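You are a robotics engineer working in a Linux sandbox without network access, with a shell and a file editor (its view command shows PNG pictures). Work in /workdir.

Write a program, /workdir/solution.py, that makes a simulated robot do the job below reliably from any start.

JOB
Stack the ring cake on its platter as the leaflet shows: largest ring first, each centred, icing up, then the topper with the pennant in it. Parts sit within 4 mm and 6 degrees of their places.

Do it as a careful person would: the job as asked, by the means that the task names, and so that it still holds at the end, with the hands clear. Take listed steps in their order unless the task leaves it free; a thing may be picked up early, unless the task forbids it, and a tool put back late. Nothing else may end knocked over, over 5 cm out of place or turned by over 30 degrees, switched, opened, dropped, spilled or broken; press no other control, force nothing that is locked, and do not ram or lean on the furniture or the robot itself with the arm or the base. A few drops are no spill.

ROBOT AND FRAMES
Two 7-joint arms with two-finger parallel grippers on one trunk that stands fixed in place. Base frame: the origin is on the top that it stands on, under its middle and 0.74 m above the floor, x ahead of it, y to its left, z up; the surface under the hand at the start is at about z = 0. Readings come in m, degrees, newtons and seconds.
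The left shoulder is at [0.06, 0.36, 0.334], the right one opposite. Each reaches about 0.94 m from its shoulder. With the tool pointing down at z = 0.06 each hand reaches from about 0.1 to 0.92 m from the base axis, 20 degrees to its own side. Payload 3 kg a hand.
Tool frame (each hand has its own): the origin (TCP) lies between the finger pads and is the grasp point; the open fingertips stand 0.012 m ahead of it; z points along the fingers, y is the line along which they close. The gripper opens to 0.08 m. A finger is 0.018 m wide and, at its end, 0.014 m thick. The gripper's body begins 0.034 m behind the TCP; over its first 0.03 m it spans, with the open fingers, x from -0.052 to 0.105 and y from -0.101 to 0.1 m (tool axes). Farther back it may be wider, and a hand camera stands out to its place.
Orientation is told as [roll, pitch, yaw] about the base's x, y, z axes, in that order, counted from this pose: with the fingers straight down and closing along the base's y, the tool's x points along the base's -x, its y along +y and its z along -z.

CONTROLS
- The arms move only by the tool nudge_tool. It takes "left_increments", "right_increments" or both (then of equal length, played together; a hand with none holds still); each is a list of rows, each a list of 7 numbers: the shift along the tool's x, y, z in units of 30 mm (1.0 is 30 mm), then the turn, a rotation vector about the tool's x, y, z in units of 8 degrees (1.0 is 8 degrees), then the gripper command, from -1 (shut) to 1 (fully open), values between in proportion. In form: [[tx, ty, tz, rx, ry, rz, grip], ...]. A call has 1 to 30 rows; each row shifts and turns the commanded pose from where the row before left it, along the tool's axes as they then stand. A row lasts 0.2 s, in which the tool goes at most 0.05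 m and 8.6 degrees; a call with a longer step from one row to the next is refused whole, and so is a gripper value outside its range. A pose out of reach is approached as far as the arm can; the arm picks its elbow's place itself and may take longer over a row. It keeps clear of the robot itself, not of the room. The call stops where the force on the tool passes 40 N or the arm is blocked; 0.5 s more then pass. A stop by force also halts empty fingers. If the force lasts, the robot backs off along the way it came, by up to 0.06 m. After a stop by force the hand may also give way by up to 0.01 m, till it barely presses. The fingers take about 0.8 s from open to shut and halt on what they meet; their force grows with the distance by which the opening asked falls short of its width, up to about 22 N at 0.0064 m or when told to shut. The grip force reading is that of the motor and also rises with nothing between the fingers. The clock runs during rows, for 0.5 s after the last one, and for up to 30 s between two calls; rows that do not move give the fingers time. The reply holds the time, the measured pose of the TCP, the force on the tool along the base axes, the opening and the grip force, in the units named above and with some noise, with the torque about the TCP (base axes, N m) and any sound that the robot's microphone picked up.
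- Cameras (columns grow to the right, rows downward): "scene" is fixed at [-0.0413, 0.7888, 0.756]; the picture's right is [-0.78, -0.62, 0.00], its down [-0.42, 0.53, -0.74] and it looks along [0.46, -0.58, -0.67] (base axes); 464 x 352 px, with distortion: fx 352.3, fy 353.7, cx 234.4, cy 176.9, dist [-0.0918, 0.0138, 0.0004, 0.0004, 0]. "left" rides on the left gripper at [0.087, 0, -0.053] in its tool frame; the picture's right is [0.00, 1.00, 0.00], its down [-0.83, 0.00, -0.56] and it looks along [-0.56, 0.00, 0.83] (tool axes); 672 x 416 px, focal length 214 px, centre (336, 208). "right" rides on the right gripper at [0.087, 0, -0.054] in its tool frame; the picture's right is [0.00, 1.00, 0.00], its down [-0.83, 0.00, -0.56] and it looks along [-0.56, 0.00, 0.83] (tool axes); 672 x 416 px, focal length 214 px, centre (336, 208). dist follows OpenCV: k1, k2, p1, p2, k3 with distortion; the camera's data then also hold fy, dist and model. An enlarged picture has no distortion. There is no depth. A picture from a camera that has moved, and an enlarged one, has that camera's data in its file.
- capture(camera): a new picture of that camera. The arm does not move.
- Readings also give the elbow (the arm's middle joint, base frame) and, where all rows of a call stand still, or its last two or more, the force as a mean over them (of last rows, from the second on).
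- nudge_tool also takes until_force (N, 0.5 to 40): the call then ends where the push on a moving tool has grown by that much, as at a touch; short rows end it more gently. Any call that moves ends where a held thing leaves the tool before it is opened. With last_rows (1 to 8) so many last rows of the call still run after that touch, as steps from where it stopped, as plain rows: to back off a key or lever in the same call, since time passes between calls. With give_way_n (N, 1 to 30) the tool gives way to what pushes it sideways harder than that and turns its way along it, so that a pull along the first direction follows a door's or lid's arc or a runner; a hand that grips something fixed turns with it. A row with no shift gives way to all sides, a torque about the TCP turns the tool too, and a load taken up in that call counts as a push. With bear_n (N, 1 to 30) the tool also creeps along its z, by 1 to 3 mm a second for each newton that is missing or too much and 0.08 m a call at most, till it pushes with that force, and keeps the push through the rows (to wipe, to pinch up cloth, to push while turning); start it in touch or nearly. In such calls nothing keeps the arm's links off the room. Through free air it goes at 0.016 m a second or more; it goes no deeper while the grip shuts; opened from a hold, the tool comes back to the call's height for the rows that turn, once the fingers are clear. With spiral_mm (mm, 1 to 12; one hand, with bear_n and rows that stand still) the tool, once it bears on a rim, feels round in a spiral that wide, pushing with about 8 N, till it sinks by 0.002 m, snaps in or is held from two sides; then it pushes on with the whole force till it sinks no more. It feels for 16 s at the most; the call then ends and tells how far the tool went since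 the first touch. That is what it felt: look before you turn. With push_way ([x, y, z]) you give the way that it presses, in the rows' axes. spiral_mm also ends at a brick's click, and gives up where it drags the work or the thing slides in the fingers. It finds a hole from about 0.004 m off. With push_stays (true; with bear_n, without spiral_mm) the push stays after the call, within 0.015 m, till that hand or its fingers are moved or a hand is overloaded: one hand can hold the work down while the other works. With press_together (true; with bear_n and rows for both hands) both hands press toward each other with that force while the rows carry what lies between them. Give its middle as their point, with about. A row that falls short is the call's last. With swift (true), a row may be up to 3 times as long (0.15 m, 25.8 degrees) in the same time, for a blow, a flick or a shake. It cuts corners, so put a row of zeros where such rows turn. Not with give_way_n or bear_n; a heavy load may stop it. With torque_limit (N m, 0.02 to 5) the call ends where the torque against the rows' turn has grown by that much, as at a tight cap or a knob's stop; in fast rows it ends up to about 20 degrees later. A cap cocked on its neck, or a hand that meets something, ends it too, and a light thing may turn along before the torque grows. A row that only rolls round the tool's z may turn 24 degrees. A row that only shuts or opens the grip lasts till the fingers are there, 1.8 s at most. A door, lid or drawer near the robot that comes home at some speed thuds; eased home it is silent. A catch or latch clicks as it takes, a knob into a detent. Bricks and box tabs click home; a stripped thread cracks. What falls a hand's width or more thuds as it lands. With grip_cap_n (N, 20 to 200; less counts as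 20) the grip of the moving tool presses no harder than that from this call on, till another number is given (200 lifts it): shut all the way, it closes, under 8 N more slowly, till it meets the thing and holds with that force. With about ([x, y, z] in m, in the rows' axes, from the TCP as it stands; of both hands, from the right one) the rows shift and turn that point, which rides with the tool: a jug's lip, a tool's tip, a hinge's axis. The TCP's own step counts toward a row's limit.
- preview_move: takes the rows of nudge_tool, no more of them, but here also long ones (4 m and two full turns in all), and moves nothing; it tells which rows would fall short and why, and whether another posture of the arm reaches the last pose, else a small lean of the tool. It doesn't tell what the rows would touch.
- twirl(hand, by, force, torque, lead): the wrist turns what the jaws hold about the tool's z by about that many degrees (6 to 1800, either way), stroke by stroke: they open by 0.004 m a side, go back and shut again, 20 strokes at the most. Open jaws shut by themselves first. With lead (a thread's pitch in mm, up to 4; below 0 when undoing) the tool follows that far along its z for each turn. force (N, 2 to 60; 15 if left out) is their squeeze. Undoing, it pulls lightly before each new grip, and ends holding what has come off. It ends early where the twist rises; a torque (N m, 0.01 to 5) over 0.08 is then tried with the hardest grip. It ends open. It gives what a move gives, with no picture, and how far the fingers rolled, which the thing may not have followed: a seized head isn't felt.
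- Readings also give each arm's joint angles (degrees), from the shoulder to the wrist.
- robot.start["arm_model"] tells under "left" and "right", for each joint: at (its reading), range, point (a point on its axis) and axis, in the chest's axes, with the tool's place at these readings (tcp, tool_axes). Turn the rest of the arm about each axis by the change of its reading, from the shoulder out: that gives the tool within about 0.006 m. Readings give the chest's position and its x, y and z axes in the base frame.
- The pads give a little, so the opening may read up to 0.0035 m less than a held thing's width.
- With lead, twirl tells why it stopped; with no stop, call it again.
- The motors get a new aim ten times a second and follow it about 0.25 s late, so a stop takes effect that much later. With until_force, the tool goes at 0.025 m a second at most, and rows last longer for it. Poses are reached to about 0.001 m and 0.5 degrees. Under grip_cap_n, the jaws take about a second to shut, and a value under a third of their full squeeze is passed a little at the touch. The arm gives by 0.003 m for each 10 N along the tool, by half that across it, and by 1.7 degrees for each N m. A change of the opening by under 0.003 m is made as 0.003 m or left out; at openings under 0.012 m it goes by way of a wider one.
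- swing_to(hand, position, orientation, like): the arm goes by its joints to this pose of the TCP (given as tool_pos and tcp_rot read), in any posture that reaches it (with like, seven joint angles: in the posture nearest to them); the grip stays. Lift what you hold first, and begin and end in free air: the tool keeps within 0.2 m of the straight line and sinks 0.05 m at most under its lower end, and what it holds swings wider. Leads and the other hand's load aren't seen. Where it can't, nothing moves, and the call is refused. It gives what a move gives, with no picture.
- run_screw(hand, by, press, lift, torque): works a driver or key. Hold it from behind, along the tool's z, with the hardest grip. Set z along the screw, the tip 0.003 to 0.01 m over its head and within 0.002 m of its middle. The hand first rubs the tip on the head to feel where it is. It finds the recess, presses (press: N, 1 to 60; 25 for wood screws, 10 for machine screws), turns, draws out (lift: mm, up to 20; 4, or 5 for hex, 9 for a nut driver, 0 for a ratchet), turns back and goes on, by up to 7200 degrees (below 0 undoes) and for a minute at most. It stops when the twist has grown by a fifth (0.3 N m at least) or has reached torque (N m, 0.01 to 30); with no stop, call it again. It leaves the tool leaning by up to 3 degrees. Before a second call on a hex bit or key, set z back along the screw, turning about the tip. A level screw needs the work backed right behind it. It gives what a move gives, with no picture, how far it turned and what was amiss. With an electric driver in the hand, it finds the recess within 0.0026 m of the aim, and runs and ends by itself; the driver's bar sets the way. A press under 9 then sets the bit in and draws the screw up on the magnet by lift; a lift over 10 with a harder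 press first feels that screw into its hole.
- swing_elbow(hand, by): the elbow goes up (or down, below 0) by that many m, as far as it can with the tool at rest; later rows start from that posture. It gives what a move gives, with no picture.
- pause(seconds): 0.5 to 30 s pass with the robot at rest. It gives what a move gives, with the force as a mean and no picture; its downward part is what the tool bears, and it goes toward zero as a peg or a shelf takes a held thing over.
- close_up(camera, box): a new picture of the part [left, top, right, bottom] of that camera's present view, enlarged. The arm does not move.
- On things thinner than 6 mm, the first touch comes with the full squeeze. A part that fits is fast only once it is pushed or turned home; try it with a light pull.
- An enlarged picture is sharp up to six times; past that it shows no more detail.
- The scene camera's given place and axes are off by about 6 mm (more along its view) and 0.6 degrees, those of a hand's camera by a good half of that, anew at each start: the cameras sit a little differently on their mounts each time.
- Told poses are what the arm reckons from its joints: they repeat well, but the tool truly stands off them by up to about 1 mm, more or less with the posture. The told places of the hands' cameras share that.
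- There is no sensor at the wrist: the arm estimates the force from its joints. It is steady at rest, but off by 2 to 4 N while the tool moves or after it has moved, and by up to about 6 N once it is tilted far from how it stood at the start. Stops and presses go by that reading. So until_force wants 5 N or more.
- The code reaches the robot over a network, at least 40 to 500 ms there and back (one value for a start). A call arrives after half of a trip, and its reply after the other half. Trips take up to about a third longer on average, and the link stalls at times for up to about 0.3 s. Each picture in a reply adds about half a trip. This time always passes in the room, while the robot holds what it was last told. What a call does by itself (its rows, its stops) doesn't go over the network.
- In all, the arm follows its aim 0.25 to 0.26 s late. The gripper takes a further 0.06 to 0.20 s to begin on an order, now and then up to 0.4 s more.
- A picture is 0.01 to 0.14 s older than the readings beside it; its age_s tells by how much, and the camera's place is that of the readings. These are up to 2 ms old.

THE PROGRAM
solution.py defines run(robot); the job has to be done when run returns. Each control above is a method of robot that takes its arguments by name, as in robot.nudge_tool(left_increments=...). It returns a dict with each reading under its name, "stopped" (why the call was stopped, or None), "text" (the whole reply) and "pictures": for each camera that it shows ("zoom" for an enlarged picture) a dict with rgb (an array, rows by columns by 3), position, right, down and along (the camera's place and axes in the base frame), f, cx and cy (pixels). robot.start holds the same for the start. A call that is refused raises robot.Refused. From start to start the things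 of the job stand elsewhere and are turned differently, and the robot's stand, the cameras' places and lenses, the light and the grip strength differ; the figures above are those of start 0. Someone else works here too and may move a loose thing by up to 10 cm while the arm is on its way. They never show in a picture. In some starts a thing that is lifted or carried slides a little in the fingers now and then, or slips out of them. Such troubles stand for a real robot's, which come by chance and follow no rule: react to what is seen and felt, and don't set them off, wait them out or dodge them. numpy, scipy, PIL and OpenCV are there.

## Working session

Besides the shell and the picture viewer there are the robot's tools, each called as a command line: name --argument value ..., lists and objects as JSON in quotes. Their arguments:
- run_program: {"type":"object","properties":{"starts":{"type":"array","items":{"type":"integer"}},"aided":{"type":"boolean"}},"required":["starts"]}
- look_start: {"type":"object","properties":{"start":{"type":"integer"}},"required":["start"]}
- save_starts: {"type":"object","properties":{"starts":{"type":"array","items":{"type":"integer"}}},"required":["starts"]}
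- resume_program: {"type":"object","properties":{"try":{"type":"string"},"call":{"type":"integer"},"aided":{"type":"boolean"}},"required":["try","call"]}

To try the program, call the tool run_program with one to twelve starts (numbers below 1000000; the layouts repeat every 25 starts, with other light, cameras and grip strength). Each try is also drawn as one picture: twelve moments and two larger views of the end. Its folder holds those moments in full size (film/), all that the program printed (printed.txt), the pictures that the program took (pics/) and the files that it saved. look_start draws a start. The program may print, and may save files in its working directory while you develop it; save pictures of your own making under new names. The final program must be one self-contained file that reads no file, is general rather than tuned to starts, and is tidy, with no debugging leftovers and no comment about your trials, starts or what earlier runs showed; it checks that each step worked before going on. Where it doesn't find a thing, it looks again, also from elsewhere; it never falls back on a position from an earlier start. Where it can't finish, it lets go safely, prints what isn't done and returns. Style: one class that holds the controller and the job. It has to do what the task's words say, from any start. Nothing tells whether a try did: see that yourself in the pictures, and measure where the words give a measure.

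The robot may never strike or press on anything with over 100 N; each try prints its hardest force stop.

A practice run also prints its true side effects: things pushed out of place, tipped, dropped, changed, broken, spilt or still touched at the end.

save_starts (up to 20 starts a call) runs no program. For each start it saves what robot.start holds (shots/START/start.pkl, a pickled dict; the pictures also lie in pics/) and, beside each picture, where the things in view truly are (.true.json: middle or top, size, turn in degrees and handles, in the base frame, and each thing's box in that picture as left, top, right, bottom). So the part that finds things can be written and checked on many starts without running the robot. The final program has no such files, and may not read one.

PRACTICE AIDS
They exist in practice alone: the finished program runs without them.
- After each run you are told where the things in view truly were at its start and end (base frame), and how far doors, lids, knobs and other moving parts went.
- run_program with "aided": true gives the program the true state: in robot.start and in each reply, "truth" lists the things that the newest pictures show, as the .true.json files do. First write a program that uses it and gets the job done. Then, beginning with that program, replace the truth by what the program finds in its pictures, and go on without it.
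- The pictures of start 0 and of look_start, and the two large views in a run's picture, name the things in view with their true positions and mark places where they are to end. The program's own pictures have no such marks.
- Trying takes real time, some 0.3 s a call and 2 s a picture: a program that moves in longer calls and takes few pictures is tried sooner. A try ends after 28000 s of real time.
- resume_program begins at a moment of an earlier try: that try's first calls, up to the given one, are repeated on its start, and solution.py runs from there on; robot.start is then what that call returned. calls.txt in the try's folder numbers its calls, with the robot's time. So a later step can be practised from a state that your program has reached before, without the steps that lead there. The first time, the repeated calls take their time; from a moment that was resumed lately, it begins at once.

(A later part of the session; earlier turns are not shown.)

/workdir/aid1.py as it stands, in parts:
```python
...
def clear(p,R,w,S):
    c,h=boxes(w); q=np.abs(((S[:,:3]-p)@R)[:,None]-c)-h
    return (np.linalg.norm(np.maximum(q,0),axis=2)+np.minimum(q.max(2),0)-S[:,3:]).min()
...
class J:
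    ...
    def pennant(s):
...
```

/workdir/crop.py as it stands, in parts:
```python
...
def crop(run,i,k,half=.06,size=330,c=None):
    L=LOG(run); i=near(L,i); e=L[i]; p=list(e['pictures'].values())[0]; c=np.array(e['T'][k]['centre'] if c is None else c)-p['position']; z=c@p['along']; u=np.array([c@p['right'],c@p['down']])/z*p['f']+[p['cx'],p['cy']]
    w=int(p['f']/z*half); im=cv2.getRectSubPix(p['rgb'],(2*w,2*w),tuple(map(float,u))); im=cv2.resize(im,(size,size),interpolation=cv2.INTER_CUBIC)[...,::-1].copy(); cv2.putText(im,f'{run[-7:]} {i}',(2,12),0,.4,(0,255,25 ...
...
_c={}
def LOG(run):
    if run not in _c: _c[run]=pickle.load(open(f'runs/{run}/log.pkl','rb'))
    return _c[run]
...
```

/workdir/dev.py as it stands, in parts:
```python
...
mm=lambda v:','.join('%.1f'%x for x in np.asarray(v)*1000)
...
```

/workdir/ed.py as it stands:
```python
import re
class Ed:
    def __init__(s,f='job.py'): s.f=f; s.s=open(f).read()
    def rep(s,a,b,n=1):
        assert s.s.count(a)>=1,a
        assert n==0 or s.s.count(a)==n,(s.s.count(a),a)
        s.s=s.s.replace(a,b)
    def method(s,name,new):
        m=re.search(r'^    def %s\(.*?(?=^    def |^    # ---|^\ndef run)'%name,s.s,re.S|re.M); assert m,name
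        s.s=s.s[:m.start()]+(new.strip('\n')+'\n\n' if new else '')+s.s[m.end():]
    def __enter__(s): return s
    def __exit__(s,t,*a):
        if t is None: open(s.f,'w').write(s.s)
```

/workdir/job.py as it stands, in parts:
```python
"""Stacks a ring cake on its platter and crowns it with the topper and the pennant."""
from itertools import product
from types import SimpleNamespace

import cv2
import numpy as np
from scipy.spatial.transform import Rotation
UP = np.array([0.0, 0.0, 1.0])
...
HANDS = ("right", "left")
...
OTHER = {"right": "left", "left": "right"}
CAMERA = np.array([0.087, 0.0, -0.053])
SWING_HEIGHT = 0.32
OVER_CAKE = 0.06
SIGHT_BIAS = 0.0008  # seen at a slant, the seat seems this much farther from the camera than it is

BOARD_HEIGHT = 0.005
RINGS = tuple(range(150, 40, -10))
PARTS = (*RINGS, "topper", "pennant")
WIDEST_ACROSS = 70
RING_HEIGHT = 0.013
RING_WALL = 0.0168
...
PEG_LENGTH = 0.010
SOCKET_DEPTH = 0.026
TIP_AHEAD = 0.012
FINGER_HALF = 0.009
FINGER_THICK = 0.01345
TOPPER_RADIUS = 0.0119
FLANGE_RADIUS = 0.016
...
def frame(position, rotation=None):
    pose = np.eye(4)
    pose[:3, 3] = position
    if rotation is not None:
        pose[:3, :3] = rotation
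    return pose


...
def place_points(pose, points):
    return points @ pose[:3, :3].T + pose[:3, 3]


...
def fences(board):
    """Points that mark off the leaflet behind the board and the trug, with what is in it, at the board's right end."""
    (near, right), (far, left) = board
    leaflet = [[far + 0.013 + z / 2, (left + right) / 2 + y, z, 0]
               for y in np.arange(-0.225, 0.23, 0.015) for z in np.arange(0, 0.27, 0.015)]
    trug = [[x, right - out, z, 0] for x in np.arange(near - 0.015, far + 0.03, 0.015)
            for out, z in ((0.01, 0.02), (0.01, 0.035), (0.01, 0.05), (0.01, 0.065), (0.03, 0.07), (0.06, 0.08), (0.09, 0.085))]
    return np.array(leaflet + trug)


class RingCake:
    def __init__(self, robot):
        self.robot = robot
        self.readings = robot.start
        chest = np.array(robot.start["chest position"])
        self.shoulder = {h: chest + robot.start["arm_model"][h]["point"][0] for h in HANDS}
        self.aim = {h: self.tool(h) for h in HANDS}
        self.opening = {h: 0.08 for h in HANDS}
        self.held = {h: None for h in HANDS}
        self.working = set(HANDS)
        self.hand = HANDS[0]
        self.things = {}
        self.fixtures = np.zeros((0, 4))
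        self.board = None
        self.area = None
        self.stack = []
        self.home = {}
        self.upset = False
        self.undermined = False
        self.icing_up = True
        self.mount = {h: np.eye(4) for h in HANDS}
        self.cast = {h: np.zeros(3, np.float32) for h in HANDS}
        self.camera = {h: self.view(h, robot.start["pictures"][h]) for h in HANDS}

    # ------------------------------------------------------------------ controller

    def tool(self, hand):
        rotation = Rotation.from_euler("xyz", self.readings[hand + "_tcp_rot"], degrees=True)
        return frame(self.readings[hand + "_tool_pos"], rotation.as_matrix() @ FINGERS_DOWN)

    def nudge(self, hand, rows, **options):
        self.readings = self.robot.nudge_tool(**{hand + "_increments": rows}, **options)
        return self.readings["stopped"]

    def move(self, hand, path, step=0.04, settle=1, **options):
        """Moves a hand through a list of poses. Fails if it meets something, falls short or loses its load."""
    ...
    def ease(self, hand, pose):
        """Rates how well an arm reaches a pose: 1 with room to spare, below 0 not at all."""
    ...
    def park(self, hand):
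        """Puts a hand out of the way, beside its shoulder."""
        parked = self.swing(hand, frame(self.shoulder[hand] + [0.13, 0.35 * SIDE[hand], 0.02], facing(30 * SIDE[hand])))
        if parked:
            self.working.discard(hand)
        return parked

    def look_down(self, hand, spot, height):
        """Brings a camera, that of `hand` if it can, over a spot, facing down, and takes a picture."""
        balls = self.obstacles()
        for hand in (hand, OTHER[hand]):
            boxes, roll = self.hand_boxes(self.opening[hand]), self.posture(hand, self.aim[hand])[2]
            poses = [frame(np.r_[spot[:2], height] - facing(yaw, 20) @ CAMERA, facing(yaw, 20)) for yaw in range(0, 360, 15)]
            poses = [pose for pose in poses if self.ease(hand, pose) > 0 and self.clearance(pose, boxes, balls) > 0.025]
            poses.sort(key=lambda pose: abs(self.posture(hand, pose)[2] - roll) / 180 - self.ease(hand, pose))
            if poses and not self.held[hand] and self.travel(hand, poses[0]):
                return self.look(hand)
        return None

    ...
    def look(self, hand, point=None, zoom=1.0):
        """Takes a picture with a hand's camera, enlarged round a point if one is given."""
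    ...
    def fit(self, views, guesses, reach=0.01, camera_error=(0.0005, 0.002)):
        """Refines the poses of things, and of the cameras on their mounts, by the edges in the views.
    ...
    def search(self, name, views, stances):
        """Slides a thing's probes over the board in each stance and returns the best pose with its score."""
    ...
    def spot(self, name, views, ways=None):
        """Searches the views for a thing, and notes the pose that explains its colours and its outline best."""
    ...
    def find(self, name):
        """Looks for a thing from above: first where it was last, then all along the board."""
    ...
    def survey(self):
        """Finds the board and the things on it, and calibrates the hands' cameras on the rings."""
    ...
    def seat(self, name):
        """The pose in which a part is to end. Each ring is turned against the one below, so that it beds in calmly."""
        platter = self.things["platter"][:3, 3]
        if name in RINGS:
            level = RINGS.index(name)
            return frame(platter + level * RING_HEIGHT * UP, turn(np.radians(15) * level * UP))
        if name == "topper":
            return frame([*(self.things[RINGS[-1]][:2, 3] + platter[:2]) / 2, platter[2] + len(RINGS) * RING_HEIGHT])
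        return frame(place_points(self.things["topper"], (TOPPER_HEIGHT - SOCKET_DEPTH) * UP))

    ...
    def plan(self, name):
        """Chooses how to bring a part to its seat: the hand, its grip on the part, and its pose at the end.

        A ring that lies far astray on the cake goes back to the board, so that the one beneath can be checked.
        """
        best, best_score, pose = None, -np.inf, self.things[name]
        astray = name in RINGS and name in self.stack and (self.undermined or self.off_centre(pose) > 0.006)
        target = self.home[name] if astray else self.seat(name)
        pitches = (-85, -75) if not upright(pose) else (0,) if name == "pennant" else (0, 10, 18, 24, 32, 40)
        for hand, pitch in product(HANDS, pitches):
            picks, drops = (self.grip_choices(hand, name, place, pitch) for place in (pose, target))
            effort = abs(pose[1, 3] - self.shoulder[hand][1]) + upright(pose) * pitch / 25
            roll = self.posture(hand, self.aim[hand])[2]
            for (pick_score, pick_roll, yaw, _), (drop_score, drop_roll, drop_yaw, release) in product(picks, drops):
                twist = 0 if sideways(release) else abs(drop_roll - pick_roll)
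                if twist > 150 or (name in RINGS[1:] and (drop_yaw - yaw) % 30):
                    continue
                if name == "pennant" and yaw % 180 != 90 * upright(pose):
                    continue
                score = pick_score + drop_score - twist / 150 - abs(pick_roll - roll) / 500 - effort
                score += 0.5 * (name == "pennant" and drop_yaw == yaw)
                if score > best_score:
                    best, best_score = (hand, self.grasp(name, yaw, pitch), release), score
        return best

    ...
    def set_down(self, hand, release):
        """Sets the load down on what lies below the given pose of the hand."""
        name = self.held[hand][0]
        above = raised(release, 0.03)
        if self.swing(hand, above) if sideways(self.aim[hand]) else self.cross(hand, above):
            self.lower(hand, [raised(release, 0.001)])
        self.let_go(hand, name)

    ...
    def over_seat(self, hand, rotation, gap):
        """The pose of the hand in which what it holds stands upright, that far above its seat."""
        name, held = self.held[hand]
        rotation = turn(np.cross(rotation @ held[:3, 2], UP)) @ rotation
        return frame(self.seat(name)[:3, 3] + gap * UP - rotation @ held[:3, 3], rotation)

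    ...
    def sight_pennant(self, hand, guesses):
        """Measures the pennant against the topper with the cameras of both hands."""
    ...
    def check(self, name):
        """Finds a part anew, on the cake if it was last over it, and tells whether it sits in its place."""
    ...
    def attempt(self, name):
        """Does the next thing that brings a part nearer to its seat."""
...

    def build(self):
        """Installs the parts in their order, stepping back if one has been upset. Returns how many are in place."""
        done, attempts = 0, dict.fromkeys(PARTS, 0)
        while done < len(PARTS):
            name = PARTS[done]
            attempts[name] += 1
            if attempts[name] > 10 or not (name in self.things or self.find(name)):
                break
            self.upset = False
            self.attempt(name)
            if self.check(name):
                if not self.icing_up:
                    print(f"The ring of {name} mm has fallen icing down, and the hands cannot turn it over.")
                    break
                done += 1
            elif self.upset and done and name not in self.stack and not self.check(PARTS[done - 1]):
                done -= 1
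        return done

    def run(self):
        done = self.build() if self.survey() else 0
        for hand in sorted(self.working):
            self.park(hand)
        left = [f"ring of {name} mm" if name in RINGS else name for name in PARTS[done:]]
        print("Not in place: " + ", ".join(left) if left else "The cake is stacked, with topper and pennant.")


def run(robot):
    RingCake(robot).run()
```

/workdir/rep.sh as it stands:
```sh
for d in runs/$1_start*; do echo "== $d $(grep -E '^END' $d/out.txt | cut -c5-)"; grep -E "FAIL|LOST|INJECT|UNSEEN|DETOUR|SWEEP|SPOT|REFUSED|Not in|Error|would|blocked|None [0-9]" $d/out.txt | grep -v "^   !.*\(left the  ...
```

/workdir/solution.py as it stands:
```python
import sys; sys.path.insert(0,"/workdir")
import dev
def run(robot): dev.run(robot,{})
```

run_program --starts '[40,31,15,44]' --aided true

```text
start 40: the program ran to its end; ended at 586 s after 451 calls; force stops 0; side effects: none; picture: runs/049_start40/film.png
truly, at the start (base frame, m): almond cake ring middle [0.44, -0.255, 0.012], turned -90.0 degrees; almond cake ring middle [0.445, -0.075, 0.012], turned -90.0 degrees; almond cake ring middle [0.45, 0.445, 0.012], turned -90.0 degrees; almond cake ring middle [0.285, 0.005, 0.012], turned -90.0 degrees; almond cake ring middle [0.31, 0.385, 0.012], turned -90.0 degrees; almond cake ring middle [0.295, -0.14, 0.012], turned -90.0 degrees; almond cake ring middle [0.284, -0.264, 0.012], turned -111.0 degrees; almond cake ring middle [0.47, 0.07, 0.012], turned -90.0 degrees; almond cake ring middle [0.465, 0.31, 0.012], turned -90.0 degrees; almond cake ring middle [0.331, 0.525, 0.012], turned -61.0 degrees; almond cake ring middle [0.44, -0.255, 0.012], turned -90.0 degrees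; striped cake topper middle [0.485, 0.225, 0.029], turned -90.0 degrees; cake pennant middle [0.485, 0.14, 0.046], turned -90.0 degrees; ring cake leaflet middle [0.63, 0.095, 0.133], turned -90.0 degrees; yellow t-shirt middle [0.356, -0.425, 0.045], its own corners (two of the hem, then the upper outer ends) [[0.354, -0.488, 0.007], [0.351, -0.436, 0.006], [0.452, -0.369, 0.006], [0.273, -0.474, 0.006]], the middle of its top edge [0.38, -0.372, 0.021], 16% lying open; washing trug middle [0.36, -0.427, 0.035], turned -90.0 degrees
truly, at the end (base frame, m): almond cake ring middle [0.299, 0.201, 0.032], turned -30.0 degrees; almond cake ring middle [0.299, 0.2, 0.045], turned -45.0 degrees; almond cake ring middle [0.299, 0.2, 0.058], turned -150.0 degrees; almond cake ring middle [0.3, 0.199, 0.071], turned -75.0 degrees; almond cake ring middle [0.299, 0.2, 0.084], turned -120.0 degrees; almond cake ring middle [0.3, 0.199, 0.097], turned -74.0 degrees; almond cake ring middle [0.298, 0.2, 0.11], turned -88.0 degrees; almond cake ring middle [0.298, 0.201, 0.123], turned -74.0 degrees; almond cake ring middle [0.299, 0.2, 0.136], turned -119.0 degrees; almond cake ring middle [0.299, 0.2, 0.149], turned -134.0 degrees; almond cake ring middle [0.299, 0.201, 0.162], turned -30.0 degrees; striped cake topper middle [0.299, 0.2, 0.178], turned -72.0 degrees; cake pennant middle [0.299, 0.18, 0.215], turned -89.0 degrees

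start 31: the program ran to its end; ended at 666 s after 447 calls; force stops 0; side effects: none; picture: runs/049_start31/film.png
truly, at the start (base frame, m): almond cake ring middle [0.44, -0.205, 0.012], turned -90.0 degrees; almond cake ring middle [0.445, -0.025, 0.012], turned -90.0 degrees; almond cake ring middle [0.45, 0.495, 0.012], turned -90.0 degrees; almond cake ring middle [0.285, 0.055, 0.012], turned -90.0 degrees; almond cake ring middle [0.31, 0.435, 0.012], turned -90.0 degrees; almond cake ring middle [0.295, -0.09, 0.012], turned -90.0 degrees; almond cake ring middle [0.29, -0.225, 0.012], turned -90.0 degrees; almond cake ring middle [0.47, 0.12, 0.012], turned -90.0 degrees; almond cake ring middle [0.465, 0.36, 0.012], turned -90.0 degrees; almond cake ring middle [0.33, 0.548, 0.012], turned -90.0 degrees; almond cake ring middle [0.44, -0.205, 0.012], turned -90.0 degrees; striped cake topper middle [0.485, 0.275, 0.029], turned -90.0 degrees; cake pennant middle [0.485, 0.19, 0.046], turned -90.0 degrees; ring cake leaflet middle [0.635, 0.153, 0.133], turned -90.0 degrees; cake platter middle [0.3, 0.25, 0.015], turned -90.0 degrees; pastry board middle [0.36, 0.145, 0.013], turned -90.0 degrees
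truly, at the end (base frame, m): almond cake ring middle [0.301, 0.248, 0.032], turned 0.0 degrees; almond cake ring middle [0.3, 0.248, 0.045], turned -45.0 degrees; almond cake ring middle [0.299, 0.251, 0.058], turned -120.0 degrees; almond cake ring middle [0.302, 0.25, 0.071], turned -75.0 degrees; almond cake ring middle [0.3, 0.25, 0.084], turned -120.0 degrees; almond cake ring middle [0.302, 0.249, 0.097], turned -75.0 degrees; almond cake ring middle [0.3, 0.249, 0.11], turned -90.0 degrees; almond cake ring middle [0.301, 0.249, 0.123], turned -75.0 degrees; almond cake ring middle [0.299, 0.251, 0.136], turned -90.0 degrees; almond cake ring middle [0.3, 0.249, 0.149], turned -136.0 degrees; almond cake ring middle [0.301, 0.249, 0.162], turned -32.0 degrees; striped cake topper middle [0.3, 0.249, 0.178], turned -78.0 degrees; cake pennant middle [0.299, 0.229, 0.215], turned -93.0 degrees

start 15: the program ran to its end; ended at 632 s after 431 calls; force stops 0; side effects: none; picture: runs/049_start15/film.png
truly, at the start (base frame, m): almond cake ring middle [0.44, -0.255, 0.012], turned -90.0 degrees; almond cake ring middle [0.445, -0.075, 0.012], turned -90.0 degrees; almond cake ring middle [0.45, 0.445, 0.012], turned -90.0 degrees; almond cake ring middle [0.285, 0.005, 0.012], turned -90.0 degrees; almond cake ring middle [0.31, 0.385, 0.012], turned -90.0 degrees; almond cake ring middle [0.295, -0.14, 0.012], turned -90.0 degrees; almond cake ring middle [0.284, -0.264, 0.012], turned -111.0 degrees; almond cake ring middle [0.47, 0.07, 0.012], turned -90.0 degrees; almond cake ring middle [0.465, 0.31, 0.012], turned -90.0 degrees; almond cake ring middle [0.331, 0.525, 0.012], turned -61.0 degrees; almond cake ring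 middle [0.44, -0.255, 0.012], turned -90.0 degrees; striped cake topper middle [0.485, 0.225, 0.029], turned -90.0 degrees; cake pennant middle [0.485, 0.14, 0.046], turned -90.0 degrees; ring cake leaflet middle [0.63, 0.095, 0.133], turned -90.0 degrees; cake platter middle [0.3, 0.2, 0.015], turned -90.0 degrees; pastry board middle [0.36, 0.095, 0.013], turned -90.0 degrees
truly, at the end (base frame, m): almond cake ring middle [0.299, 0.199, 0.032], turned -30.0 degrees; almond cake ring middle [0.3, 0.199, 0.045], turned -45.0 degrees; almond cake ring middle [0.299, 0.201, 0.058], turned -150.0 degrees; almond cake ring middle [0.301, 0.2, 0.071], turned -75.0 degrees; almond cake ring middle [0.299, 0.199, 0.084], turned -120.0 degrees; almond cake ring middle [0.301, 0.199, 0.097], turned -75.0 degrees; almond cake ring middle [0.3, 0.199, 0.11], turned -89.0 degrees; almond cake ring middle [0.3, 0.199, 0.123], turned -74.0 degrees; almond cake ring middle [0.3, 0.2, 0.136], turned -119.0 degrees; almond cake ring middle [0.299, 0.2, 0.149], turned -134.0 degrees; almond cake ring middle [0.3, 0.199, 0.162], turned -59.0 degrees; striped cake topper middle [0.299, 0.2, 0.178], turned -79.0 degrees; cake pennant middle [0.299, 0.18, 0.215], turned -91.0 degrees

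start 44: the program ran to its end; ended at 731 s after 429 calls; force stops 0; side effects: none; picture: runs/049_start44/film.png
truly, at the start (base frame, m): almond cake ring middle [0.44, -0.205, 0.012], turned -90.0 degrees; almond cake ring middle [0.445, -0.025, 0.012], turned -90.0 degrees; almond cake ring middle [0.45, 0.495, 0.012], turned -90.0 degrees; almond cake ring middle [0.285, 0.055, 0.012], turned -90.0 degrees; almond cake ring middle [0.31, 0.435, 0.012], turned -90.0 degrees; almond cake ring middle [0.295, -0.09, 0.012], turned -90.0 degrees; almond cake ring middle [0.29, -0.225, 0.012], turned -90.0 degrees; almond cake ring middle [0.47, 0.12, 0.012], turned -90.0 degrees; almond cake ring middle [0.465, 0.36, 0.012], turned -90.0 degrees; almond cake ring middle [0.33, 0.548, 0.012], turned -90.0 degrees; almond cake ring middle [0.44, -0.205, 0.012], turned -90.0 degrees; striped cake topper middle [0.485, 0.275, 0.029], turned -90.0 degrees; cake pennant middle [0.485, 0.19, 0.046], turned -90.0 degrees; ring cake leaflet middle [0.63, 0.145, 0.133], turned -90.0 degrees; cake platter middle [0.3, 0.25, 0.015], turned -90.0 degrees; yellow t-shirt middle [0.356, -0.375, 0.045], its own corners (two of the hem, then the upper outer ends) [[0.354, -0.438, 0.007], [0.351, -0.386, 0.006], [0.452, -0.319, 0.006], [0.273, -0.424, 0.006]], the middle of its top edge [0.38, -0.322, 0.021], 16% lying open
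truly, at the end (base frame, m): almond cake ring middle [0.299, 0.248, 0.032], turned 10.0 degrees; almond cake ring middle [0.3, 0.249, 0.045], turned -65.0 degrees; almond cake ring middle [0.3, 0.25, 0.058], turned -140.0 degrees; almond cake ring middle [0.299, 0.25, 0.071], turned -95.0 degrees; almond cake ring middle [0.299, 0.25, 0.084], turned -140.0 degrees; almond cake ring middle [0.299, 0.249, 0.097], turned -65.0 degrees; almond cake ring middle [0.3, 0.249, 0.11], turned -80.0 degrees; almond cake ring middle [0.3, 0.249, 0.123], turned -65.0 degrees; almond cake ring middle [0.3, 0.25, 0.136], turned -110.0 degrees; almond cake ring middle [0.3, 0.251, 0.149], turned -155.0 degrees; almond cake ring middle [0.3, 0.249, 0.162], turned -51.0 degrees; striped cake topper middle [0.3, 0.25, 0.178], turned -79.0 degrees; cake pennant middle [0.3, 0.23, 0.215], turned -88.0 degrees
```

```bash
cd /workdir; bash rep.sh 049; grep -h TURN runs/049*/out.txt | awk '{z[$2]=z[$2]" "$3":"$NF} END{for(k in z) print k,z[k]}' | sort -n;  grep -h HOLE runs/049*/out.txt | awk '{z[$2]=z[$2]" "$3} END{for(k in z) print k,z[k]}' | sort -n | tr '\n' ';'; echo; grep -h "see platter" runs/049*/out.txt | awk '{print $3}' | sort -n | head -8 | tr '\n' ' '; grep -h "^   !" runs/049*/out.txt | cut -c1-120 | head; grep -h "sight\|check pennant" runs/049*/out.txt
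```

```text
== runs/049_start15 150:-1,-1 140:0,-1 130:-1,1 120:1,0 110:-1,-1 100:1,-1 90:0,-1 80:0,-1 70:0,0 60:-1,0 50:0,-1 topper:-1,0 pennant:-1,-2/3 631.6
== runs/049_start31 150:1,-2 140:0,-2 130:-1,1 120:2,0 110:0,0 100:2,-1 90:0,-1 80:1,-1 70:-1,1 60:0,-1 50:1,-1 topper:0,-1 pennant:-1,-3/3 665.5
   SPOT topper True 1.00 -0.0,0.0,-0.0 394
   check topper FAIL 183.6,26.5,-150.0 true 185.0,25.0,-7.0 0 578.8
== runs/049_start40 150:-1,1 140:-1,0 130:-1,0 120:0,-1 110:-1,0 100:0,-1 90:-2,0 80:-2,1 70:-1,0 60:-1,0 50:-1,1 topper:-1,0 pennant:-1,-2/3 586.2
   SPOT 130 True 0.97 -0.5,-0.7,-0.4 107
   check 130 FAIL 135.4,269.5,-46.0 true 135.0,271.0,-19.6 0 154.6
== runs/049_start44 150:-1,-2 140:0,-1 130:0,0 120:-1,0 110:-1,0 100:-1,-1 90:0,-1 80:0,-1 70:0,0 60:0,1 50:0,-1 topper:0,0 pennant:0,-2 730.2
50  0.91/0.41:0 0.88/0.43:0 0.90/0.31:0 0.93/0.45:0
60  0.88/0.49:0 0.87/0.49:1 0.87/0.42:0 0.90/0.48:0
70  0.91/0.34:0 0.91/0.35:-0 0.91/0.38:0 0.93/0.38:0
80  0.89/0.30:0 0.87/0.36:0 0.92/0.34:1 0.86/0.33:0
90  0.92/0.21:-1 0.89/0.22:-1 0.93/0.24:0 0.86/0.23:0
100  0.94/0.17:0 0.91/0.16:0 0.93/0.16:0 0.93/0.21:0
110  0.93/0.37:0 0.93/0.38:0 0.92/0.34:0 0.94/0.40:0
120  0.96/0.35:0 0.92/0.35:0 0.94/0.34:0 0.95/0.35:0
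130  0.93/0.25:-0 0.94/0.26:-0 0.94/0.28:-0 0.94/0.29:-0 0.95/0.24:0
140  0.88/0.27:0 0.87/0.29:0 0.90/0.29:0 0.86/0.29:0
50  0.20 0.18 0.19 0.16;60  0.17 0.16 0.17 0.16;70  0.18 0.17 0.19 0.16;80  0.20 0.18 0.20 0.19;90  0.23 0.20 0.21 0.20;100  0.25 0.24 0.27 0.23;110  0.27 0.25 0.32 0.26;120  0.32 0.28 0.36 0.28;130  0.26 0.26 0.34 0.23;140  0.23 0.20 0.30 0.20;150  0.17 0.16 0.21 0.14;
0.54 0.76 0.78 0.85 0.87 0.88 0.92 0.92    ! 447.1 nudge_tool stopped in row 2 (left hand): the held thing left the tool; the commanded pose is now the measured
   ! 534.8 nudge_tool stopped in row 2 (right hand): the held thing left the tool; the commanded pose is now the measure
   ! 533.4 nudge_tool stopped in row 2 (right hand): the held thing left the tool; the commanded pose is now the measure
   ! 564.5 nudge_tool stopped in row 9 (right hand): the force on the tool changed by as much as was asked; the commande
   ! 424.0 nudge_tool stopped in row 2 (left hand): the held thing left the tool; the commanded pose is now the measured
   ! 619.2 nudge_tool stopped in row 2 (right hand): the held thing left the tool; the commanded pose is now the measure
   sight 0.94 ('1.0,1.0,21.7', [1.1, -2.1], '0.4,-0.0,0.4')
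   sight 0.94 ('-0.3,0.4,3.4', [0.1, -0.6], '0.3,-0.2,0.2')
   sight 0.71 ('-0.2,0.3,-25.9', [-0.2, -2.6], '0.4,-0.1,0.1')
   check pennant  0.0,0.4,0.1 true -1.0,-1.5,147.0 3 619.2
   sight 0.95 ('1.2,0.9,21.6', [0.3, -3.1], '1.1,0.1,0.3')
   sight 0.93 ('-0.2,0.2,3.0', [-0.1, -0.5], '1.3,0.1,0.4')
   sight 0.74 ('-0.3,0.5,-26.0', [-0.2, -2.7], '1.2,0.0,0.4')
   check pennant  -0.2,0.7,-0.0 true -1.0,-2.5,147.0 3 652.8
   sight 0.93 ('-0.5,1.0,21.3', [1.2, -1.4], '0.0,0.3,0.5')
   sight 0.92 ('-0.1,0.1,2.3', [-0.9, -1.3], '-0.1,0.0,0.2')
   sight 0.71 ('0.6,0.1,-26.1', [-1.8, -1.8], '-0.0,0.4,0.3')
   check pennant  0.6,0.3,-0.1 true -1.0,-1.5,147.0 3 575.1
   sight 0.94 ('-0.1,0.6,22.0', [1.0, -1.8], '0.1,-0.9,-0.4')
   sight 0.90 ('0.4,-0.6,2.6', [-0.4, -0.5], '0.3,-0.6,-0.2')
   sight 0.68 ('0.4,-0.0,-25.8', [-0.9, -1.8], '-0.5,-0.8,-0.3')
   check pennant  0.5,0.3,0.2 true 0.0,-1.5,148.0 2 715.8
```

View /workdir/start0/pics/000_right.png

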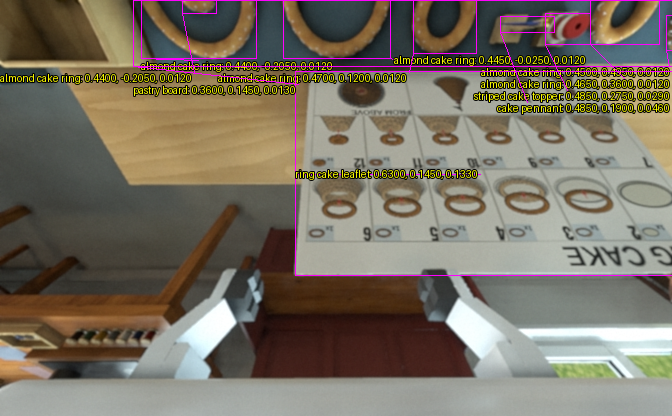

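```bash
cd /workdir; sed -n '/^PLAN 130/,/check 130/p' runs/049_start40/out.txt | head -12 | cut -c1-200; sed -n '/^PLAN topper/,/check topper/p' runs/049_start31/out.txt | head -22| cut -c1-200; grep -h -B1 "SHORT" runs/04[3789]*/out.txt | grep SHORT
```

```text
PLAN 130 ('left', ([0.452, 0.444, 0.021], -30, 18), ([0.3, 0.199, 0.067], -60, 18)) 136.6 95
   see 130 1.00 0.2,-0.2,-0.4 
   MOVED 130 [0.45, 0.445, 0.012] [0.435, 0.471, 0.012] tilt 0 nudge_tool 150.3 L [0.4521, 0.4434, 0.0504] R [0.19, -0.7099, 0.3535]
   see 130 0.93 -0.4,-0.6,-0.4 
   SPOT 130 True 0.97 -0.5,-0.7,-0.4 107
   check 130 FAIL 135.4,269.5,-46.0 true 135.0,271.0,-19.6 0 154.6
PLAN 130 ('left', ([0.437, 0.47, 0.021], -10, 18), ([0.3, 0.199, 0.067], -70, 18)) 166.8 117
   see 130 0.99 -0.5,-0.6,-0.4 
   see 130 0.94 -0.6,-0.3,-0.4 
   grip 0.0702 0.069 0.0 z 0.0197 
   held 130 0.81 d 0.0,0.0,0.0 err 0.2,-0.2,0.3 tilt 0.5/0 0.069 0.0
   see platter 0.96 -0.1,-0.9,0.0 
PLAN topper ('right', ([0.485, 0.275, 0.038], 30, 0), ([0.301, 0.248, 0.188], 40, 0)) 552.6 378
   see topper 0.89 1.2,-0.8,-0.0 
   see topper 0.87 0.9,-1.1,-0.0 
   ! 564.5 nudge_tool stopped in row 9 (right hand): the force on the tool changed by as much as was asked; the commanded pose now l None 
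   SHORT 3.1 [0.8, 0.3, 0.0]
   SPOT topper True 1.00 -0.0,0.0,-0.0 394
   check topper FAIL 183.6,26.5,-150.0 true 185.0,25.0,-7.0 0 578.8
PLAN topper ('right', ([0.485, 0.275, 0.038], 40, 0), ([0.301, 0.248, 0.188], 50, 0)) 578.8 394
   see topper 0.90 1.3,-1.0,-0.0 
   see topper 0.78 0.9,-0.9,-0.0 
   grip 0.017 0.0238 25.4 z 0.0378 
   held topper 0.80 d 1.0,-0.9,0.0 err 0.8,-1.5,0.0 tilt 0.3/0 0.0238 25.0
   held topper 0.77 d 0.1,-0.2,0.0 err 1.1,-1.3,-0.4 tilt 0.3/0 0.0238 25.1
   see platter 0.96 1.3,-0.8,0.0 
   see platter 0.99 1.0,-1.4,0.0 
   see topper 1.00 1.4,-1.3,1.0 
   check topper  -0.2,-0.2,0.0 true 0.0,-1.0,142.0 0 615.9
   SHORT 12.6 [-1.6, 2.0, 1.5]
   SHORT 0.7 [-2.8, 0.1, 4.3]
   SHORT 9.1 [-1.9, 0.9, 0.6]
   SHORT 8.2 [0.4, -0.2, -0.2]
   SHORT 6.2 [-0.2, 0.9, 0.6]
   SHORT 4.5 [0.9, -0.3, 4.3]
   SHORT 10.1 [0.1, 1.0, 1.5]
   SHORT 9.5 [-0.6, -0.1, 3.2]
   SHORT 8.8 [0.1, 2.3, 3.5]
   SHORT 8.3 [0.2, 1.1, 0.5]
   SHORT 7.3 [1.0, 0.9, 1.8]
   SHORT 7.7 [0.3, 1.5, 1.7]
   SHORT 2.4 [1.8, -0.9, -0.9]
   SHORT 10.0 [1.9, 0.1, 0.6]
   SHORT 3.1 [0.8, 0.3, 0.0]
```

```bash
cd /workdir; cat > t42.py <<'EOF'
from crop import *
import glob,crop
for run in [g[5:] for r in sys.argv[1:] for g in sorted(glob.glob('runs/%s_*'%r))]:
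    L=LOG(run)
    for i,e in enumerate(L):
        if 'as was asked' in str(e['r'].get('stopped')):
            h='left' if '(left' in e['r']['stopped'] else 'right'; F=lambda n:np.array(L[n]['last'][h+'_wrist_force'])
            print(run,i,e['held'],h,e['r']['stopped'][:18],e['r'][h+'_tool_pos'],'before',F(i-1),'at',F(i),'after',F(i+1),'z after',L[i+1]['last'][h+'_tool_pos'][2])
    crop._c.clear()
EOF
python t42.py 043 047 048 049
```

```text
043_start35 38 None right stopped in row 6 ( [0.4237, -0.1946, 0.0311] before [-0.4  1.7 -0.5] at [-1.6  2.   1.5] after [-1.7  2.   1.4] z after 0.031
043_start59 284 topper right stopped in row 9 ( [0.2982, 0.199, 0.1898] before [-0.1  0.   3. ] at [-2.8  0.1  4.3] after [-2.8 -0.5  3. ] z after 0.1896
043_start59 305 topper right stopped in row 6 ( [0.3001, 0.2004, 0.1986] before [-1.   1.5  0.8] at [-1.9  0.9  0.6] after [-0.5  0.   3.6] z after 0.2124
043_start59 331 topper right stopped in row 7 ( [0.3004, 0.2011, 0.1975] before [-0.9 -1.4  1.6] at [ 0.4 -0.2 -0.2] after [-2.7  0.  -0.3] z after 0.2117
043_start59 336 topper right stopped in row 8 ( [0.3015, 0.202, 0.1956] before [-1.6 -0.9  0.1] at [-0.2  0.9  0.6] after [-0.7  0.2  0.8] z after 0.2126
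043_start59 341 topper right stopped in row 9 ( [0.3017, 0.2014, 0.194] before [-0.9  0.1  2.9] at [ 0.9 -0.3  4.3] after [1.6 0.1 1.5] z after 0.2122
043_start59 344 topper right stopped in row 11  [0.303, 0.2006, 0.1991] before [-0.3  0.  -1.1] at [0.1 1.  1.5] after [0.3 1.  1.6] z after 0.199
043_start59 373 topper right stopped in row 7 ( [0.299, 0.2003, 0.1991] before [-1.5  0.1  4. ] at [-0.6 -0.1  3.2] after [0.6 0.8 1. ] z after 0.2119
043_start59 378 topper right stopped in row 7 ( [0.2984, 0.2016, 0.1984] before [ 0.3 -1.   2.7] at [0.1 2.3 3.5] after [ 0.  -0.3 -0.6] z after 0.2125
043_start59 383 topper right stopped in row 7 ( [0.2993, 0.2017, 0.1979] before [-0.7  0.1  1.3] at [0.2 1.1 0.5] after [-0.4  1.6  0.1] z after 0.2119
043_start59 386 topper right stopped in row 14  [0.302, 0.2006, 0.1963] before [-0.1  0.6 -0.6] at [1.  0.9 1.8] after [1.1 0.5 1.2] z after 0.196
043_start59 415 topper right stopped in row 8 ( [0.2994, 0.2002, 0.197] before [1.6 0.4 1.8] at [0.3 1.5 1.7] after [ 0.7 -0.6  0.6] z after 0.2121
043_start59 420 topper right stopped in row 9 ( [0.2998, 0.199, 0.1884] before [2.6 0.4 0.9] at [-0.2 -1.5  3.8] after [-0.3 -1.6  3.8] z after 0.1885
047_start32 59 None right stopped in row 9 ( [0.4401, -0.0308, 0.0209] before [3.6 2.1 0. ] at [ 1.8 -0.9 -0.9] after [ 1.8 -1.1 -0.9] z after 0.0209
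048_start40 338 None right stopped in row 7 ( [0.4837, 0.1607, 0.085] before [ 2.9 -2.  -0.8] at [1.9 0.1 0.6] after [1.8 0.1 0.6] z after 0.0849
049_start31 386 None right stopped in row 9 ( [0.4858, 0.2737, 0.0411] before [ 0.7  1.  -2. ] at [0.8 0.3 0. ] after [0.8 0.4 0. ] z after 0.0411
```

```bash
cd /workdir; cp job.py job_v6.py; awk 'length>120{print NR": "$0}' job.py; python - <<'EOF'
import ast
t=ast.parse(open('job.py').read())
print([n.name for n in ast.walk(t) if isinstance(n,(ast.FunctionDef,ast.ClassDef)) and not ast.get_docstring(n)])
EOF
python -m pyflakes job.py 2>&1 | head
```

```text
174:             for out, z in ((0.01, 0.02), (0.01, 0.035), (0.01, 0.05), (0.01, 0.065), (0.03, 0.07), (0.06, 0.08), (0.09, 0.085))]
381:             poses = [frame(np.r_[spot[:2], height] - facing(yaw, 20) @ CAMERA, facing(yaw, 20)) for yaw in range(0, 360, 15)]
523:                     slope[:, index] = np.stack([normals, np.cross(points - poses[name][:3, 3], normals) @ poses[name][:3, :3]], axis=1)
524:                     slope[:, camera] = -np.stack([normals, np.cross(points - eye[:3, 3], normals)], axis=1) @ eye[:3, :3]
640:         return [[frame((BOARD_HEIGHT + height) * UP, Rotation.from_euler("zyz", [roll, tilt, heading], True).as_matrix())
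666:         """Tells whether a resting thing is about where it was, or at one of the shifts from there, and notes its place."""
684:         spots += [self.board.mean(0) + shift for shift in ((0, 0), (0, 0.28), (0, -0.28), (-0.08, 0.14), (-0.08, -0.14))]
698:         """Takes an enlarged picture of the ring below the camera. Returns it, and the ring's pose as its size tells it."""
752:         for hand, y, yaw, pitch in (("left", 0.27, -110, 10), ("left", 0.17, 70, 0), ("right", -0.23, 110, 10), ("right", -0.03, -70, 0)):
768:         holders = [[*self.things[name][:2, 3], *size] for name, size in (("topper", (0.005, 0.024)), ("pennant", (0.01, 0.018)))
821:         """The ways to hold a thing in a pose with level jaws: a score, the wrist's roll, the yaw and the hand's pose."""
888:                 release = frame([*self.board.mean(0) + [0, -0.15], point[2]], facing(85 + aside + yaw, 44 if inverted else pitch))
998:             view = self.look(hand, place_points(before, 0.035 * UP), 2) if guide in ("topper", "pennant") else self.look(hand)
1078:         fits = [self.fit(views, {"topper": (topper, (0.002, 0.002, 0.02)), "pennant": (guess, (0.002, 0.002, 0.04))}, 0.002)
1096:             pose = self.sight_pennant(hand, [frame(offset) @ self.tool(hand) @ self.held[hand][1] for offset in offsets])
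1104:             self.move(hand, [frame(lag) @ self.over_seat(hand, rotation, SOCKET_DEPTH + gap) for gap in (0.01, 0.003)], step=0.003)
['frame', 'turn', 'facing', 'raised', 'place_points', 'circle', 'unit', 'RingCake', 'run', '__init__', 'tool', 'nudge', 'set_opening', 'shape', 'obstacles', 'hand_boxes', 'clearance', 'cross', 'view', 'project', 'run']
python3.13: No module named pyflakes
```

```bash
cd /workdir; cat > e.py <<'EOF'
from ed import Ed
import re
with Ed() as e:
    def doc(head,text,indent=4):
        m=re.search(r'^%sdef %s\(.*?\):\n'%(' '*(indent-4),head),e.s,re.M); assert m,head
        e.s=e.s[:m.end()]+' '*indent+'"""'+text+'"""\n'+e.s[m.end():]
    for h,t in dict(frame='A pose as a 4 x 4 matrix.',turn='The rotation matrix of a rotation vector.',
        facing="A hand's rotation for a yaw and a pitch in degrees; a positive pitch raises its camera.",
        raised='A pose moved straight up.',place_points='Brings points from the frame of a pose into the outer frame.',
        circle='Points on a level circle round the origin.',unit='Vectors scaled to the length 1.').items(): doc(h,t)
    for h,t in dict(tool="A hand's measured pose.",nudge='Plays rows with one hand and returns why they were stopped, if they were.',
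        set_opening='Drives the fingers to an opening and returns their measured opening and force.',
        shape="Balls (x, y, z, radius) that fill a thing, in the thing's frame.",
        obstacles='Balls that fill all that is known to stand on the table, but for the ignored things.',
        hand_boxes="The centres and half sizes of boxes that fill the hand and its load, in the tool's frame.",
        clearance='The smallest gap between the boxes of a hand in a pose and the balls, up to 0.05 m.',
        cross='Brings a hand to a pose by a low arc that keeps it and its load clear of all things.',
        view="A picture, as logarithms of its colours, with the camera's corrected pose.",
        project='The pixels at which points appear; NaN for those behind the camera.').items(): doc(h,t,8)
    e.rep('''"""Stacks a ring cake on its platter and crowns it with the topper and the pennant."""''','''"""Stacks a ring cake on its platter and crowns it with the topper and the pennant.

Things are found in the hands' cameras by their colours and measured by their outlines. Large rings are carried on
fingers spread in the hole, small ones in a light pinch. Each part is checked in its place before the next is taken.
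Lengths are in m; a ring is named by its diameter in mm. A part's frame lies on its axis, where it bears on its seat.
"""''')
    e.rep('''CAMERA = np.array([0.087, 0.0, -0.053])
SWING_HEIGHT = 0.32
OVER_CAKE = 0.06
''','''CAMERA = np.array([0.087, 0.0, -0.053])  # in the tool's frame
TIP_AHEAD = 0.012
FINGER_HALF = 0.009
FINGER_THICK = 0.01345
SWING_HEIGHT = 0.32
''')
    e.rep('''SOCKET_DEPTH = 0.026
TIP_AHEAD = 0.012
FINGER_HALF = 0.009
FINGER_THICK = 0.01345
''','''SOCKET_DEPTH = 0.026
''')
    e.rep('''WIDEST_ACROSS = 70
''','''WIDEST_ACROSS = 70  # the largest ring that fits between the fingers
OVER_CAKE = 0.06  # a part nearer than this to the platter's axis is on or over the cake
''')
    e.rep('''    trug = [[x, right - out, z, 0] for x in np.arange(near - 0.015, far + 0.03, 0.015)
            for out, z in ((0.01, 0.02), (0.01, 0.035), (0.01, 0.05), (0.01, 0.065), (0.03, 0.07), (0.06, 0.08), (0.09, 0.085))]
''','''    section = ((0.01, 0.02), (0.01, 0.035), (0.01, 0.05), (0.01, 0.065), (0.03, 0.07), (0.06, 0.08), (0.09, 0.085))
    trug = [[x, right - out, z, 0] for x in np.arange(near - 0.015, far + 0.03, 0.015) for out, z in section]
''')
    a=e.s.index('class RingCake:'); b=e.s.index('    # ------------------------------------------------------------------ controller')
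    e.s=e.s[:a]+'''class RingCake:
    """The controller of both arms, what they know of the table, and the job."""

    def __init__(self, robot):
        self.robot = robot
        self.readings = robot.start
        chest = np.array(robot.start["chest position"])
        self.shoulder = {h: chest + robot.start["arm_model"][h]["point"][0] for h in HANDS}
        self.aim = {h: self.tool(h) for h in HANDS}  # the commanded poses
        self.opening = {h: 0.08 for h in HANDS}  # the commanded openings
        self.held = {h: None for h in HANDS}  # the load's name and its pose in the tool's frame
        self.working = set(HANDS)  # the hands that are not parked
        self.hand = HANDS[0]  # the hand that was last sent somewhere
        self.mount = {h: np.eye(4) for h in HANDS}  # corrections of the cameras' poses
        self.cast = {h: np.zeros(3, np.float32) for h in HANDS}  # corrections of their colours
        self.camera = {h: self.view(h, robot.start["pictures"][h]) for h in HANDS}
        self.board = None  # two opposite corners
        self.area = None  # the points of the ground grid on which things may lie
        self.fixtures = np.zeros((0, 4))
        self.things = {}  # the poses in which things were last seen
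        self.home = {}  # and those in which they were first seen
        self.stack = []  # the parts that are on the platter
        self.done = 0  # how many of them were found in their places
        self.upset = False  # whether the last attempt may have disturbed the part beneath
        self.undermined = False  # whether the top ring lacks a sound bed
        self.icing_up = True  # whether it shows its icing

'''+e.s[b:]
    e.rep('''            poses = [frame(np.r_[spot[:2], height] - facing(yaw, 20) @ CAMERA, facing(yaw, 20)) for yaw in range(0, 360, 15)]
            poses = [pose for pose in poses if self.ease(hand, pose) > 0 and self.clearance(pose, boxes, balls) > 0.025]
''','''            poses = [pose for pose in over if self.ease(hand, pose) > 0 and self.clearance(pose, boxes, balls) > 0.025]
''')
    e.rep('''        balls = self.obstacles()
        for hand in (hand, OTHER[hand]):
''','''        balls, rotations = self.obstacles(), [facing(yaw, 20) for yaw in range(0, 360, 15)]
        over = [frame(np.r_[spot[:2], height] - rotation @ CAMERA, rotation) for rotation in rotations]
        for hand in (hand, OTHER[hand]):
''')
    e.rep('''                    slope[:, index] = np.stack([normals, np.cross(points - poses[name][:3, 3], normals) @ poses[name][:3, :3]], axis=1)
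                    slope[:, camera] = -np.stack([normals, np.cross(points - eye[:3, 3], normals)], axis=1) @ eye[:3, :3]
''','''                    slope[:, index, 0], slope[:, camera, 0] = normals, -normals @ eye[:3, :3]
                    slope[:, index, 1] = np.cross(points - poses[name][:3, 3], normals) @ poses[name][:3, :3]
                    slope[:, camera, 1] = -np.cross(points - eye[:3, 3], normals) @ eye[:3, :3]
''')
    e.rep('''        return [[frame((BOARD_HEIGHT + height) * UP, Rotation.from_euler("zyz", [roll, tilt, heading], True).as_matrix())
                 for roll in rolls for heading in range(0, 360, step)] for height, tilt, rolls, step in ways]
''','''        return [[frame((BOARD_HEIGHT + height) * UP, Rotation.from_euler("zyz", angles, degrees=True).as_matrix())
                 for angles in product(rolls, [tilt], range(0, 360, step))] for height, tilt, rolls, step in ways]
''')
    e.rep('''"""Tells whether a resting thing is about where it was, or at one of the shifts from there, and notes its place."""''','''"""Tells whether a resting thing is about where it was, or at one of the shifts from there, and notes it."""''')
    e.rep('''        spots += [self.board.mean(0) + shift for shift in ((0, 0), (0, 0.28), (0, -0.28), (-0.08, 0.14), (-0.08, -0.14))]
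''','''        spots += list(self.board.mean(0) + [(0, 0), (0, 0.28), (0, -0.28), (-0.08, 0.14), (-0.08, -0.14)])
''')
    e.rep('''"""Takes an enlarged picture of the ring below the camera. Returns it, and the ring's pose as its size tells it."""''','''"""Returns an enlarged picture of the ring below the camera, and the ring's pose, with the height by its size."""''')
    e.rep('''the ring's pose, with the height by its size."""''','''its pose, with the height told by its size."""''')
    e.rep('''        for hand, y, yaw, pitch in (("left", 0.27, -110, 10), ("left", 0.17, 70, 0), ("right", -0.23, 110, 10), ("right", -0.03, -70, 0)):
''','''        for hand, y, yaw, pitch in (("left", 0.27, -110, 10), ("left", 0.17, 70, 0),
                                    ("right", -0.23, 110, 10), ("right", -0.03, -70, 0)):
''')
    e.rep('''        holders = [[*self.things[name][:2, 3], *size] for name, size in (("topper", (0.005, 0.024)), ("pennant", (0.01, 0.018)))
                   if name in self.things]
        self.fixtures = np.vstack([self.fixtures, *holders])
''','''        for name, holder in (("topper", (0.005, 0.024)), ("pennant", (0.01, 0.018))):
            if name in self.things:
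                self.fixtures = np.vstack([self.fixtures, [*self.things[name][:2, 3], *holder]])
''')
    e.rep('''"""The ways to hold a thing in a pose with level jaws: a score, the wrist's roll, the yaw and the hand's pose."""''','''"""The ways to hold a thing in a pose with level jaws: score, roll of the wrist, yaw and pose of the hand."""''')
    e.rep('''                release = frame([*self.board.mean(0) + [0, -0.15], point[2]], facing(85 + aside + yaw, 44 if inverted else pitch))
''','''                turned = facing(85 + aside + yaw, 44 if inverted else pitch)
                release = frame([*self.board.mean(0) + [0, -0.15], point[2]], turned)
''')
    e.rep('''            view = self.look(hand, place_points(before, 0.035 * UP), 2) if guide in ("topper", "pennant") else self.look(hand)
''','''            small = guide in ("topper", "pennant")
            view = self.look(hand, place_points(before, 0.035 * UP), 2) if small else self.look(hand)
''')
    e.rep('''        fits = [self.fit(views, {"topper": (topper, (0.002, 0.002, 0.02)), "pennant": (guess, (0.002, 0.002, 0.04))}, 0.002)
                for guess in guesses]
''','''        base = {"topper": (topper, (0.002, 0.002, 0.02))}
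        fits = [self.fit(views, {**base, "pennant": (guess, (0.002, 0.002, 0.04))}, 0.002) for guess in guesses]
''')
    e.rep('''            pose = self.sight_pennant(hand, [frame(offset) @ self.tool(hand) @ self.held[hand][1] for offset in offsets])
''','''            expected = self.tool(hand) @ self.held[hand][1]
            pose = self.sight_pennant(hand, [frame(offset) @ expected for offset in offsets])
''')
    e.rep('''            self.move(hand, [frame(lag) @ self.over_seat(hand, rotation, SOCKET_DEPTH + gap) for gap in (0.01, 0.003)], step=0.003)
''','''            path = [frame(lag) @ self.over_seat(hand, rotation, SOCKET_DEPTH + gap) for gap in (0.01, 0.003)]
            self.move(hand, path, step=0.003)
''')
    e.rep('''            return frame([*(self.things[RINGS[-1]][:2, 3] + platter[:2]) / 2, platter[2] + len(RINGS) * RING_HEIGHT])
''','''            axis = 0.75 * self.things[RINGS[-1]][:2, 3] + 0.25 * platter[:2]
            return frame([*axis, platter[2] + len(RINGS) * RING_HEIGHT])
''')
    e.rep('''score += 0.5 * (name == "pennant" and drop_yaw == yaw)''','''score += 0.5 * (name not in RINGS and drop_yaw == yaw)''')
    e.rep('''        A ring that lies far astray on the cake goes back to the board, so that the one beneath can be checked.''','''        A ring that lies far astray on the cake, or on a bad bed, goes back to the board to bare the one beneath.''')
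    e.method('build','''
    def build(self):
        """Installs the parts in their order, and steps back if the one beneath has been upset."""
        attempts = dict.fromkeys(PARTS, 0)
        while self.done < len(PARTS):
            name = PARTS[self.done]
            attempts[name] += 1
            if attempts[name] > 10 or not (name in self.things or self.find(name)):
                return
            self.upset = False
            self.attempt(name)
            if self.check(name):
                if not self.icing_up:
                    print(f"The ring of {name} mm lies icing down, and the hands cannot turn it over.")
                    return
                self.done += 1
            elif self.upset and self.done and name not in self.stack and not self.check(PARTS[self.done - 1]):
                self.done -= 1
''')
    e.method('run','''
    def run(self):
        """Does the job, leaves the hands empty and clear, and tells what is not done."""
        try:
            if self.survey():
                self.build()
        except self.robot.Refused as refusal:
            print(f"The robot refused a call: {refusal}")
        for hand, load in self.held.items():
            if load:
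                self.set_down(hand, self.things[load[0]] @ np.linalg.inv(load[1]))
        for hand in sorted(self.working):
            self.park(hand)
        left = [f"ring of {name} mm" if name in RINGS else name for name in PARTS[self.done:]]
        print("Not in place: " + ", ".join(left) if left else "The cake is stacked, with topper and pennant.")
''')
EOF
python e.py; awk 'length>120{print NR": "$0}' job.py; tail -30 job.py; printf 'import sys; sys.path.insert(0,"/workdir")\nimport dev\ndef run(robot): dev.run(robot,{70:.5,60:.5,50:.5,"topper":.6,"pennant":.6})\n' > solution.py; python -c "import dev"
```

```text
            if attempts[name] > 10 or not (name in self.things or self.find(name)):
                return
            self.upset = False
            self.attempt(name)
            if self.check(name):
                if not self.icing_up:
                    print(f"The ring of {name} mm lies icing down, and the hands cannot turn it over.")
                    return
                self.done += 1
            elif self.upset and self.done and name not in self.stack and not self.check(PARTS[self.done - 1]):
                self.done -= 1

    def run(self):
        """Does the job, leaves the hands empty and clear, and tells what is not done."""
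        try:
            if self.survey():
                self.build()
        except self.robot.Refused as refusal:
            print(f"The robot refused a call: {refusal}")
        for hand, load in self.held.items():
            if load:
                self.set_down(hand, self.things[load[0]] @ np.linalg.inv(load[1]))
        for hand in sorted(self.working):
            self.park(hand)
        left = [f"ring of {name} mm" if name in RINGS else name for name in PARTS[self.done:]]
        print("Not in place: " + ", ".join(left) if left else "The cake is stacked, with topper and pennant.")


def run(robot):
    RingCake(robot).run()
```

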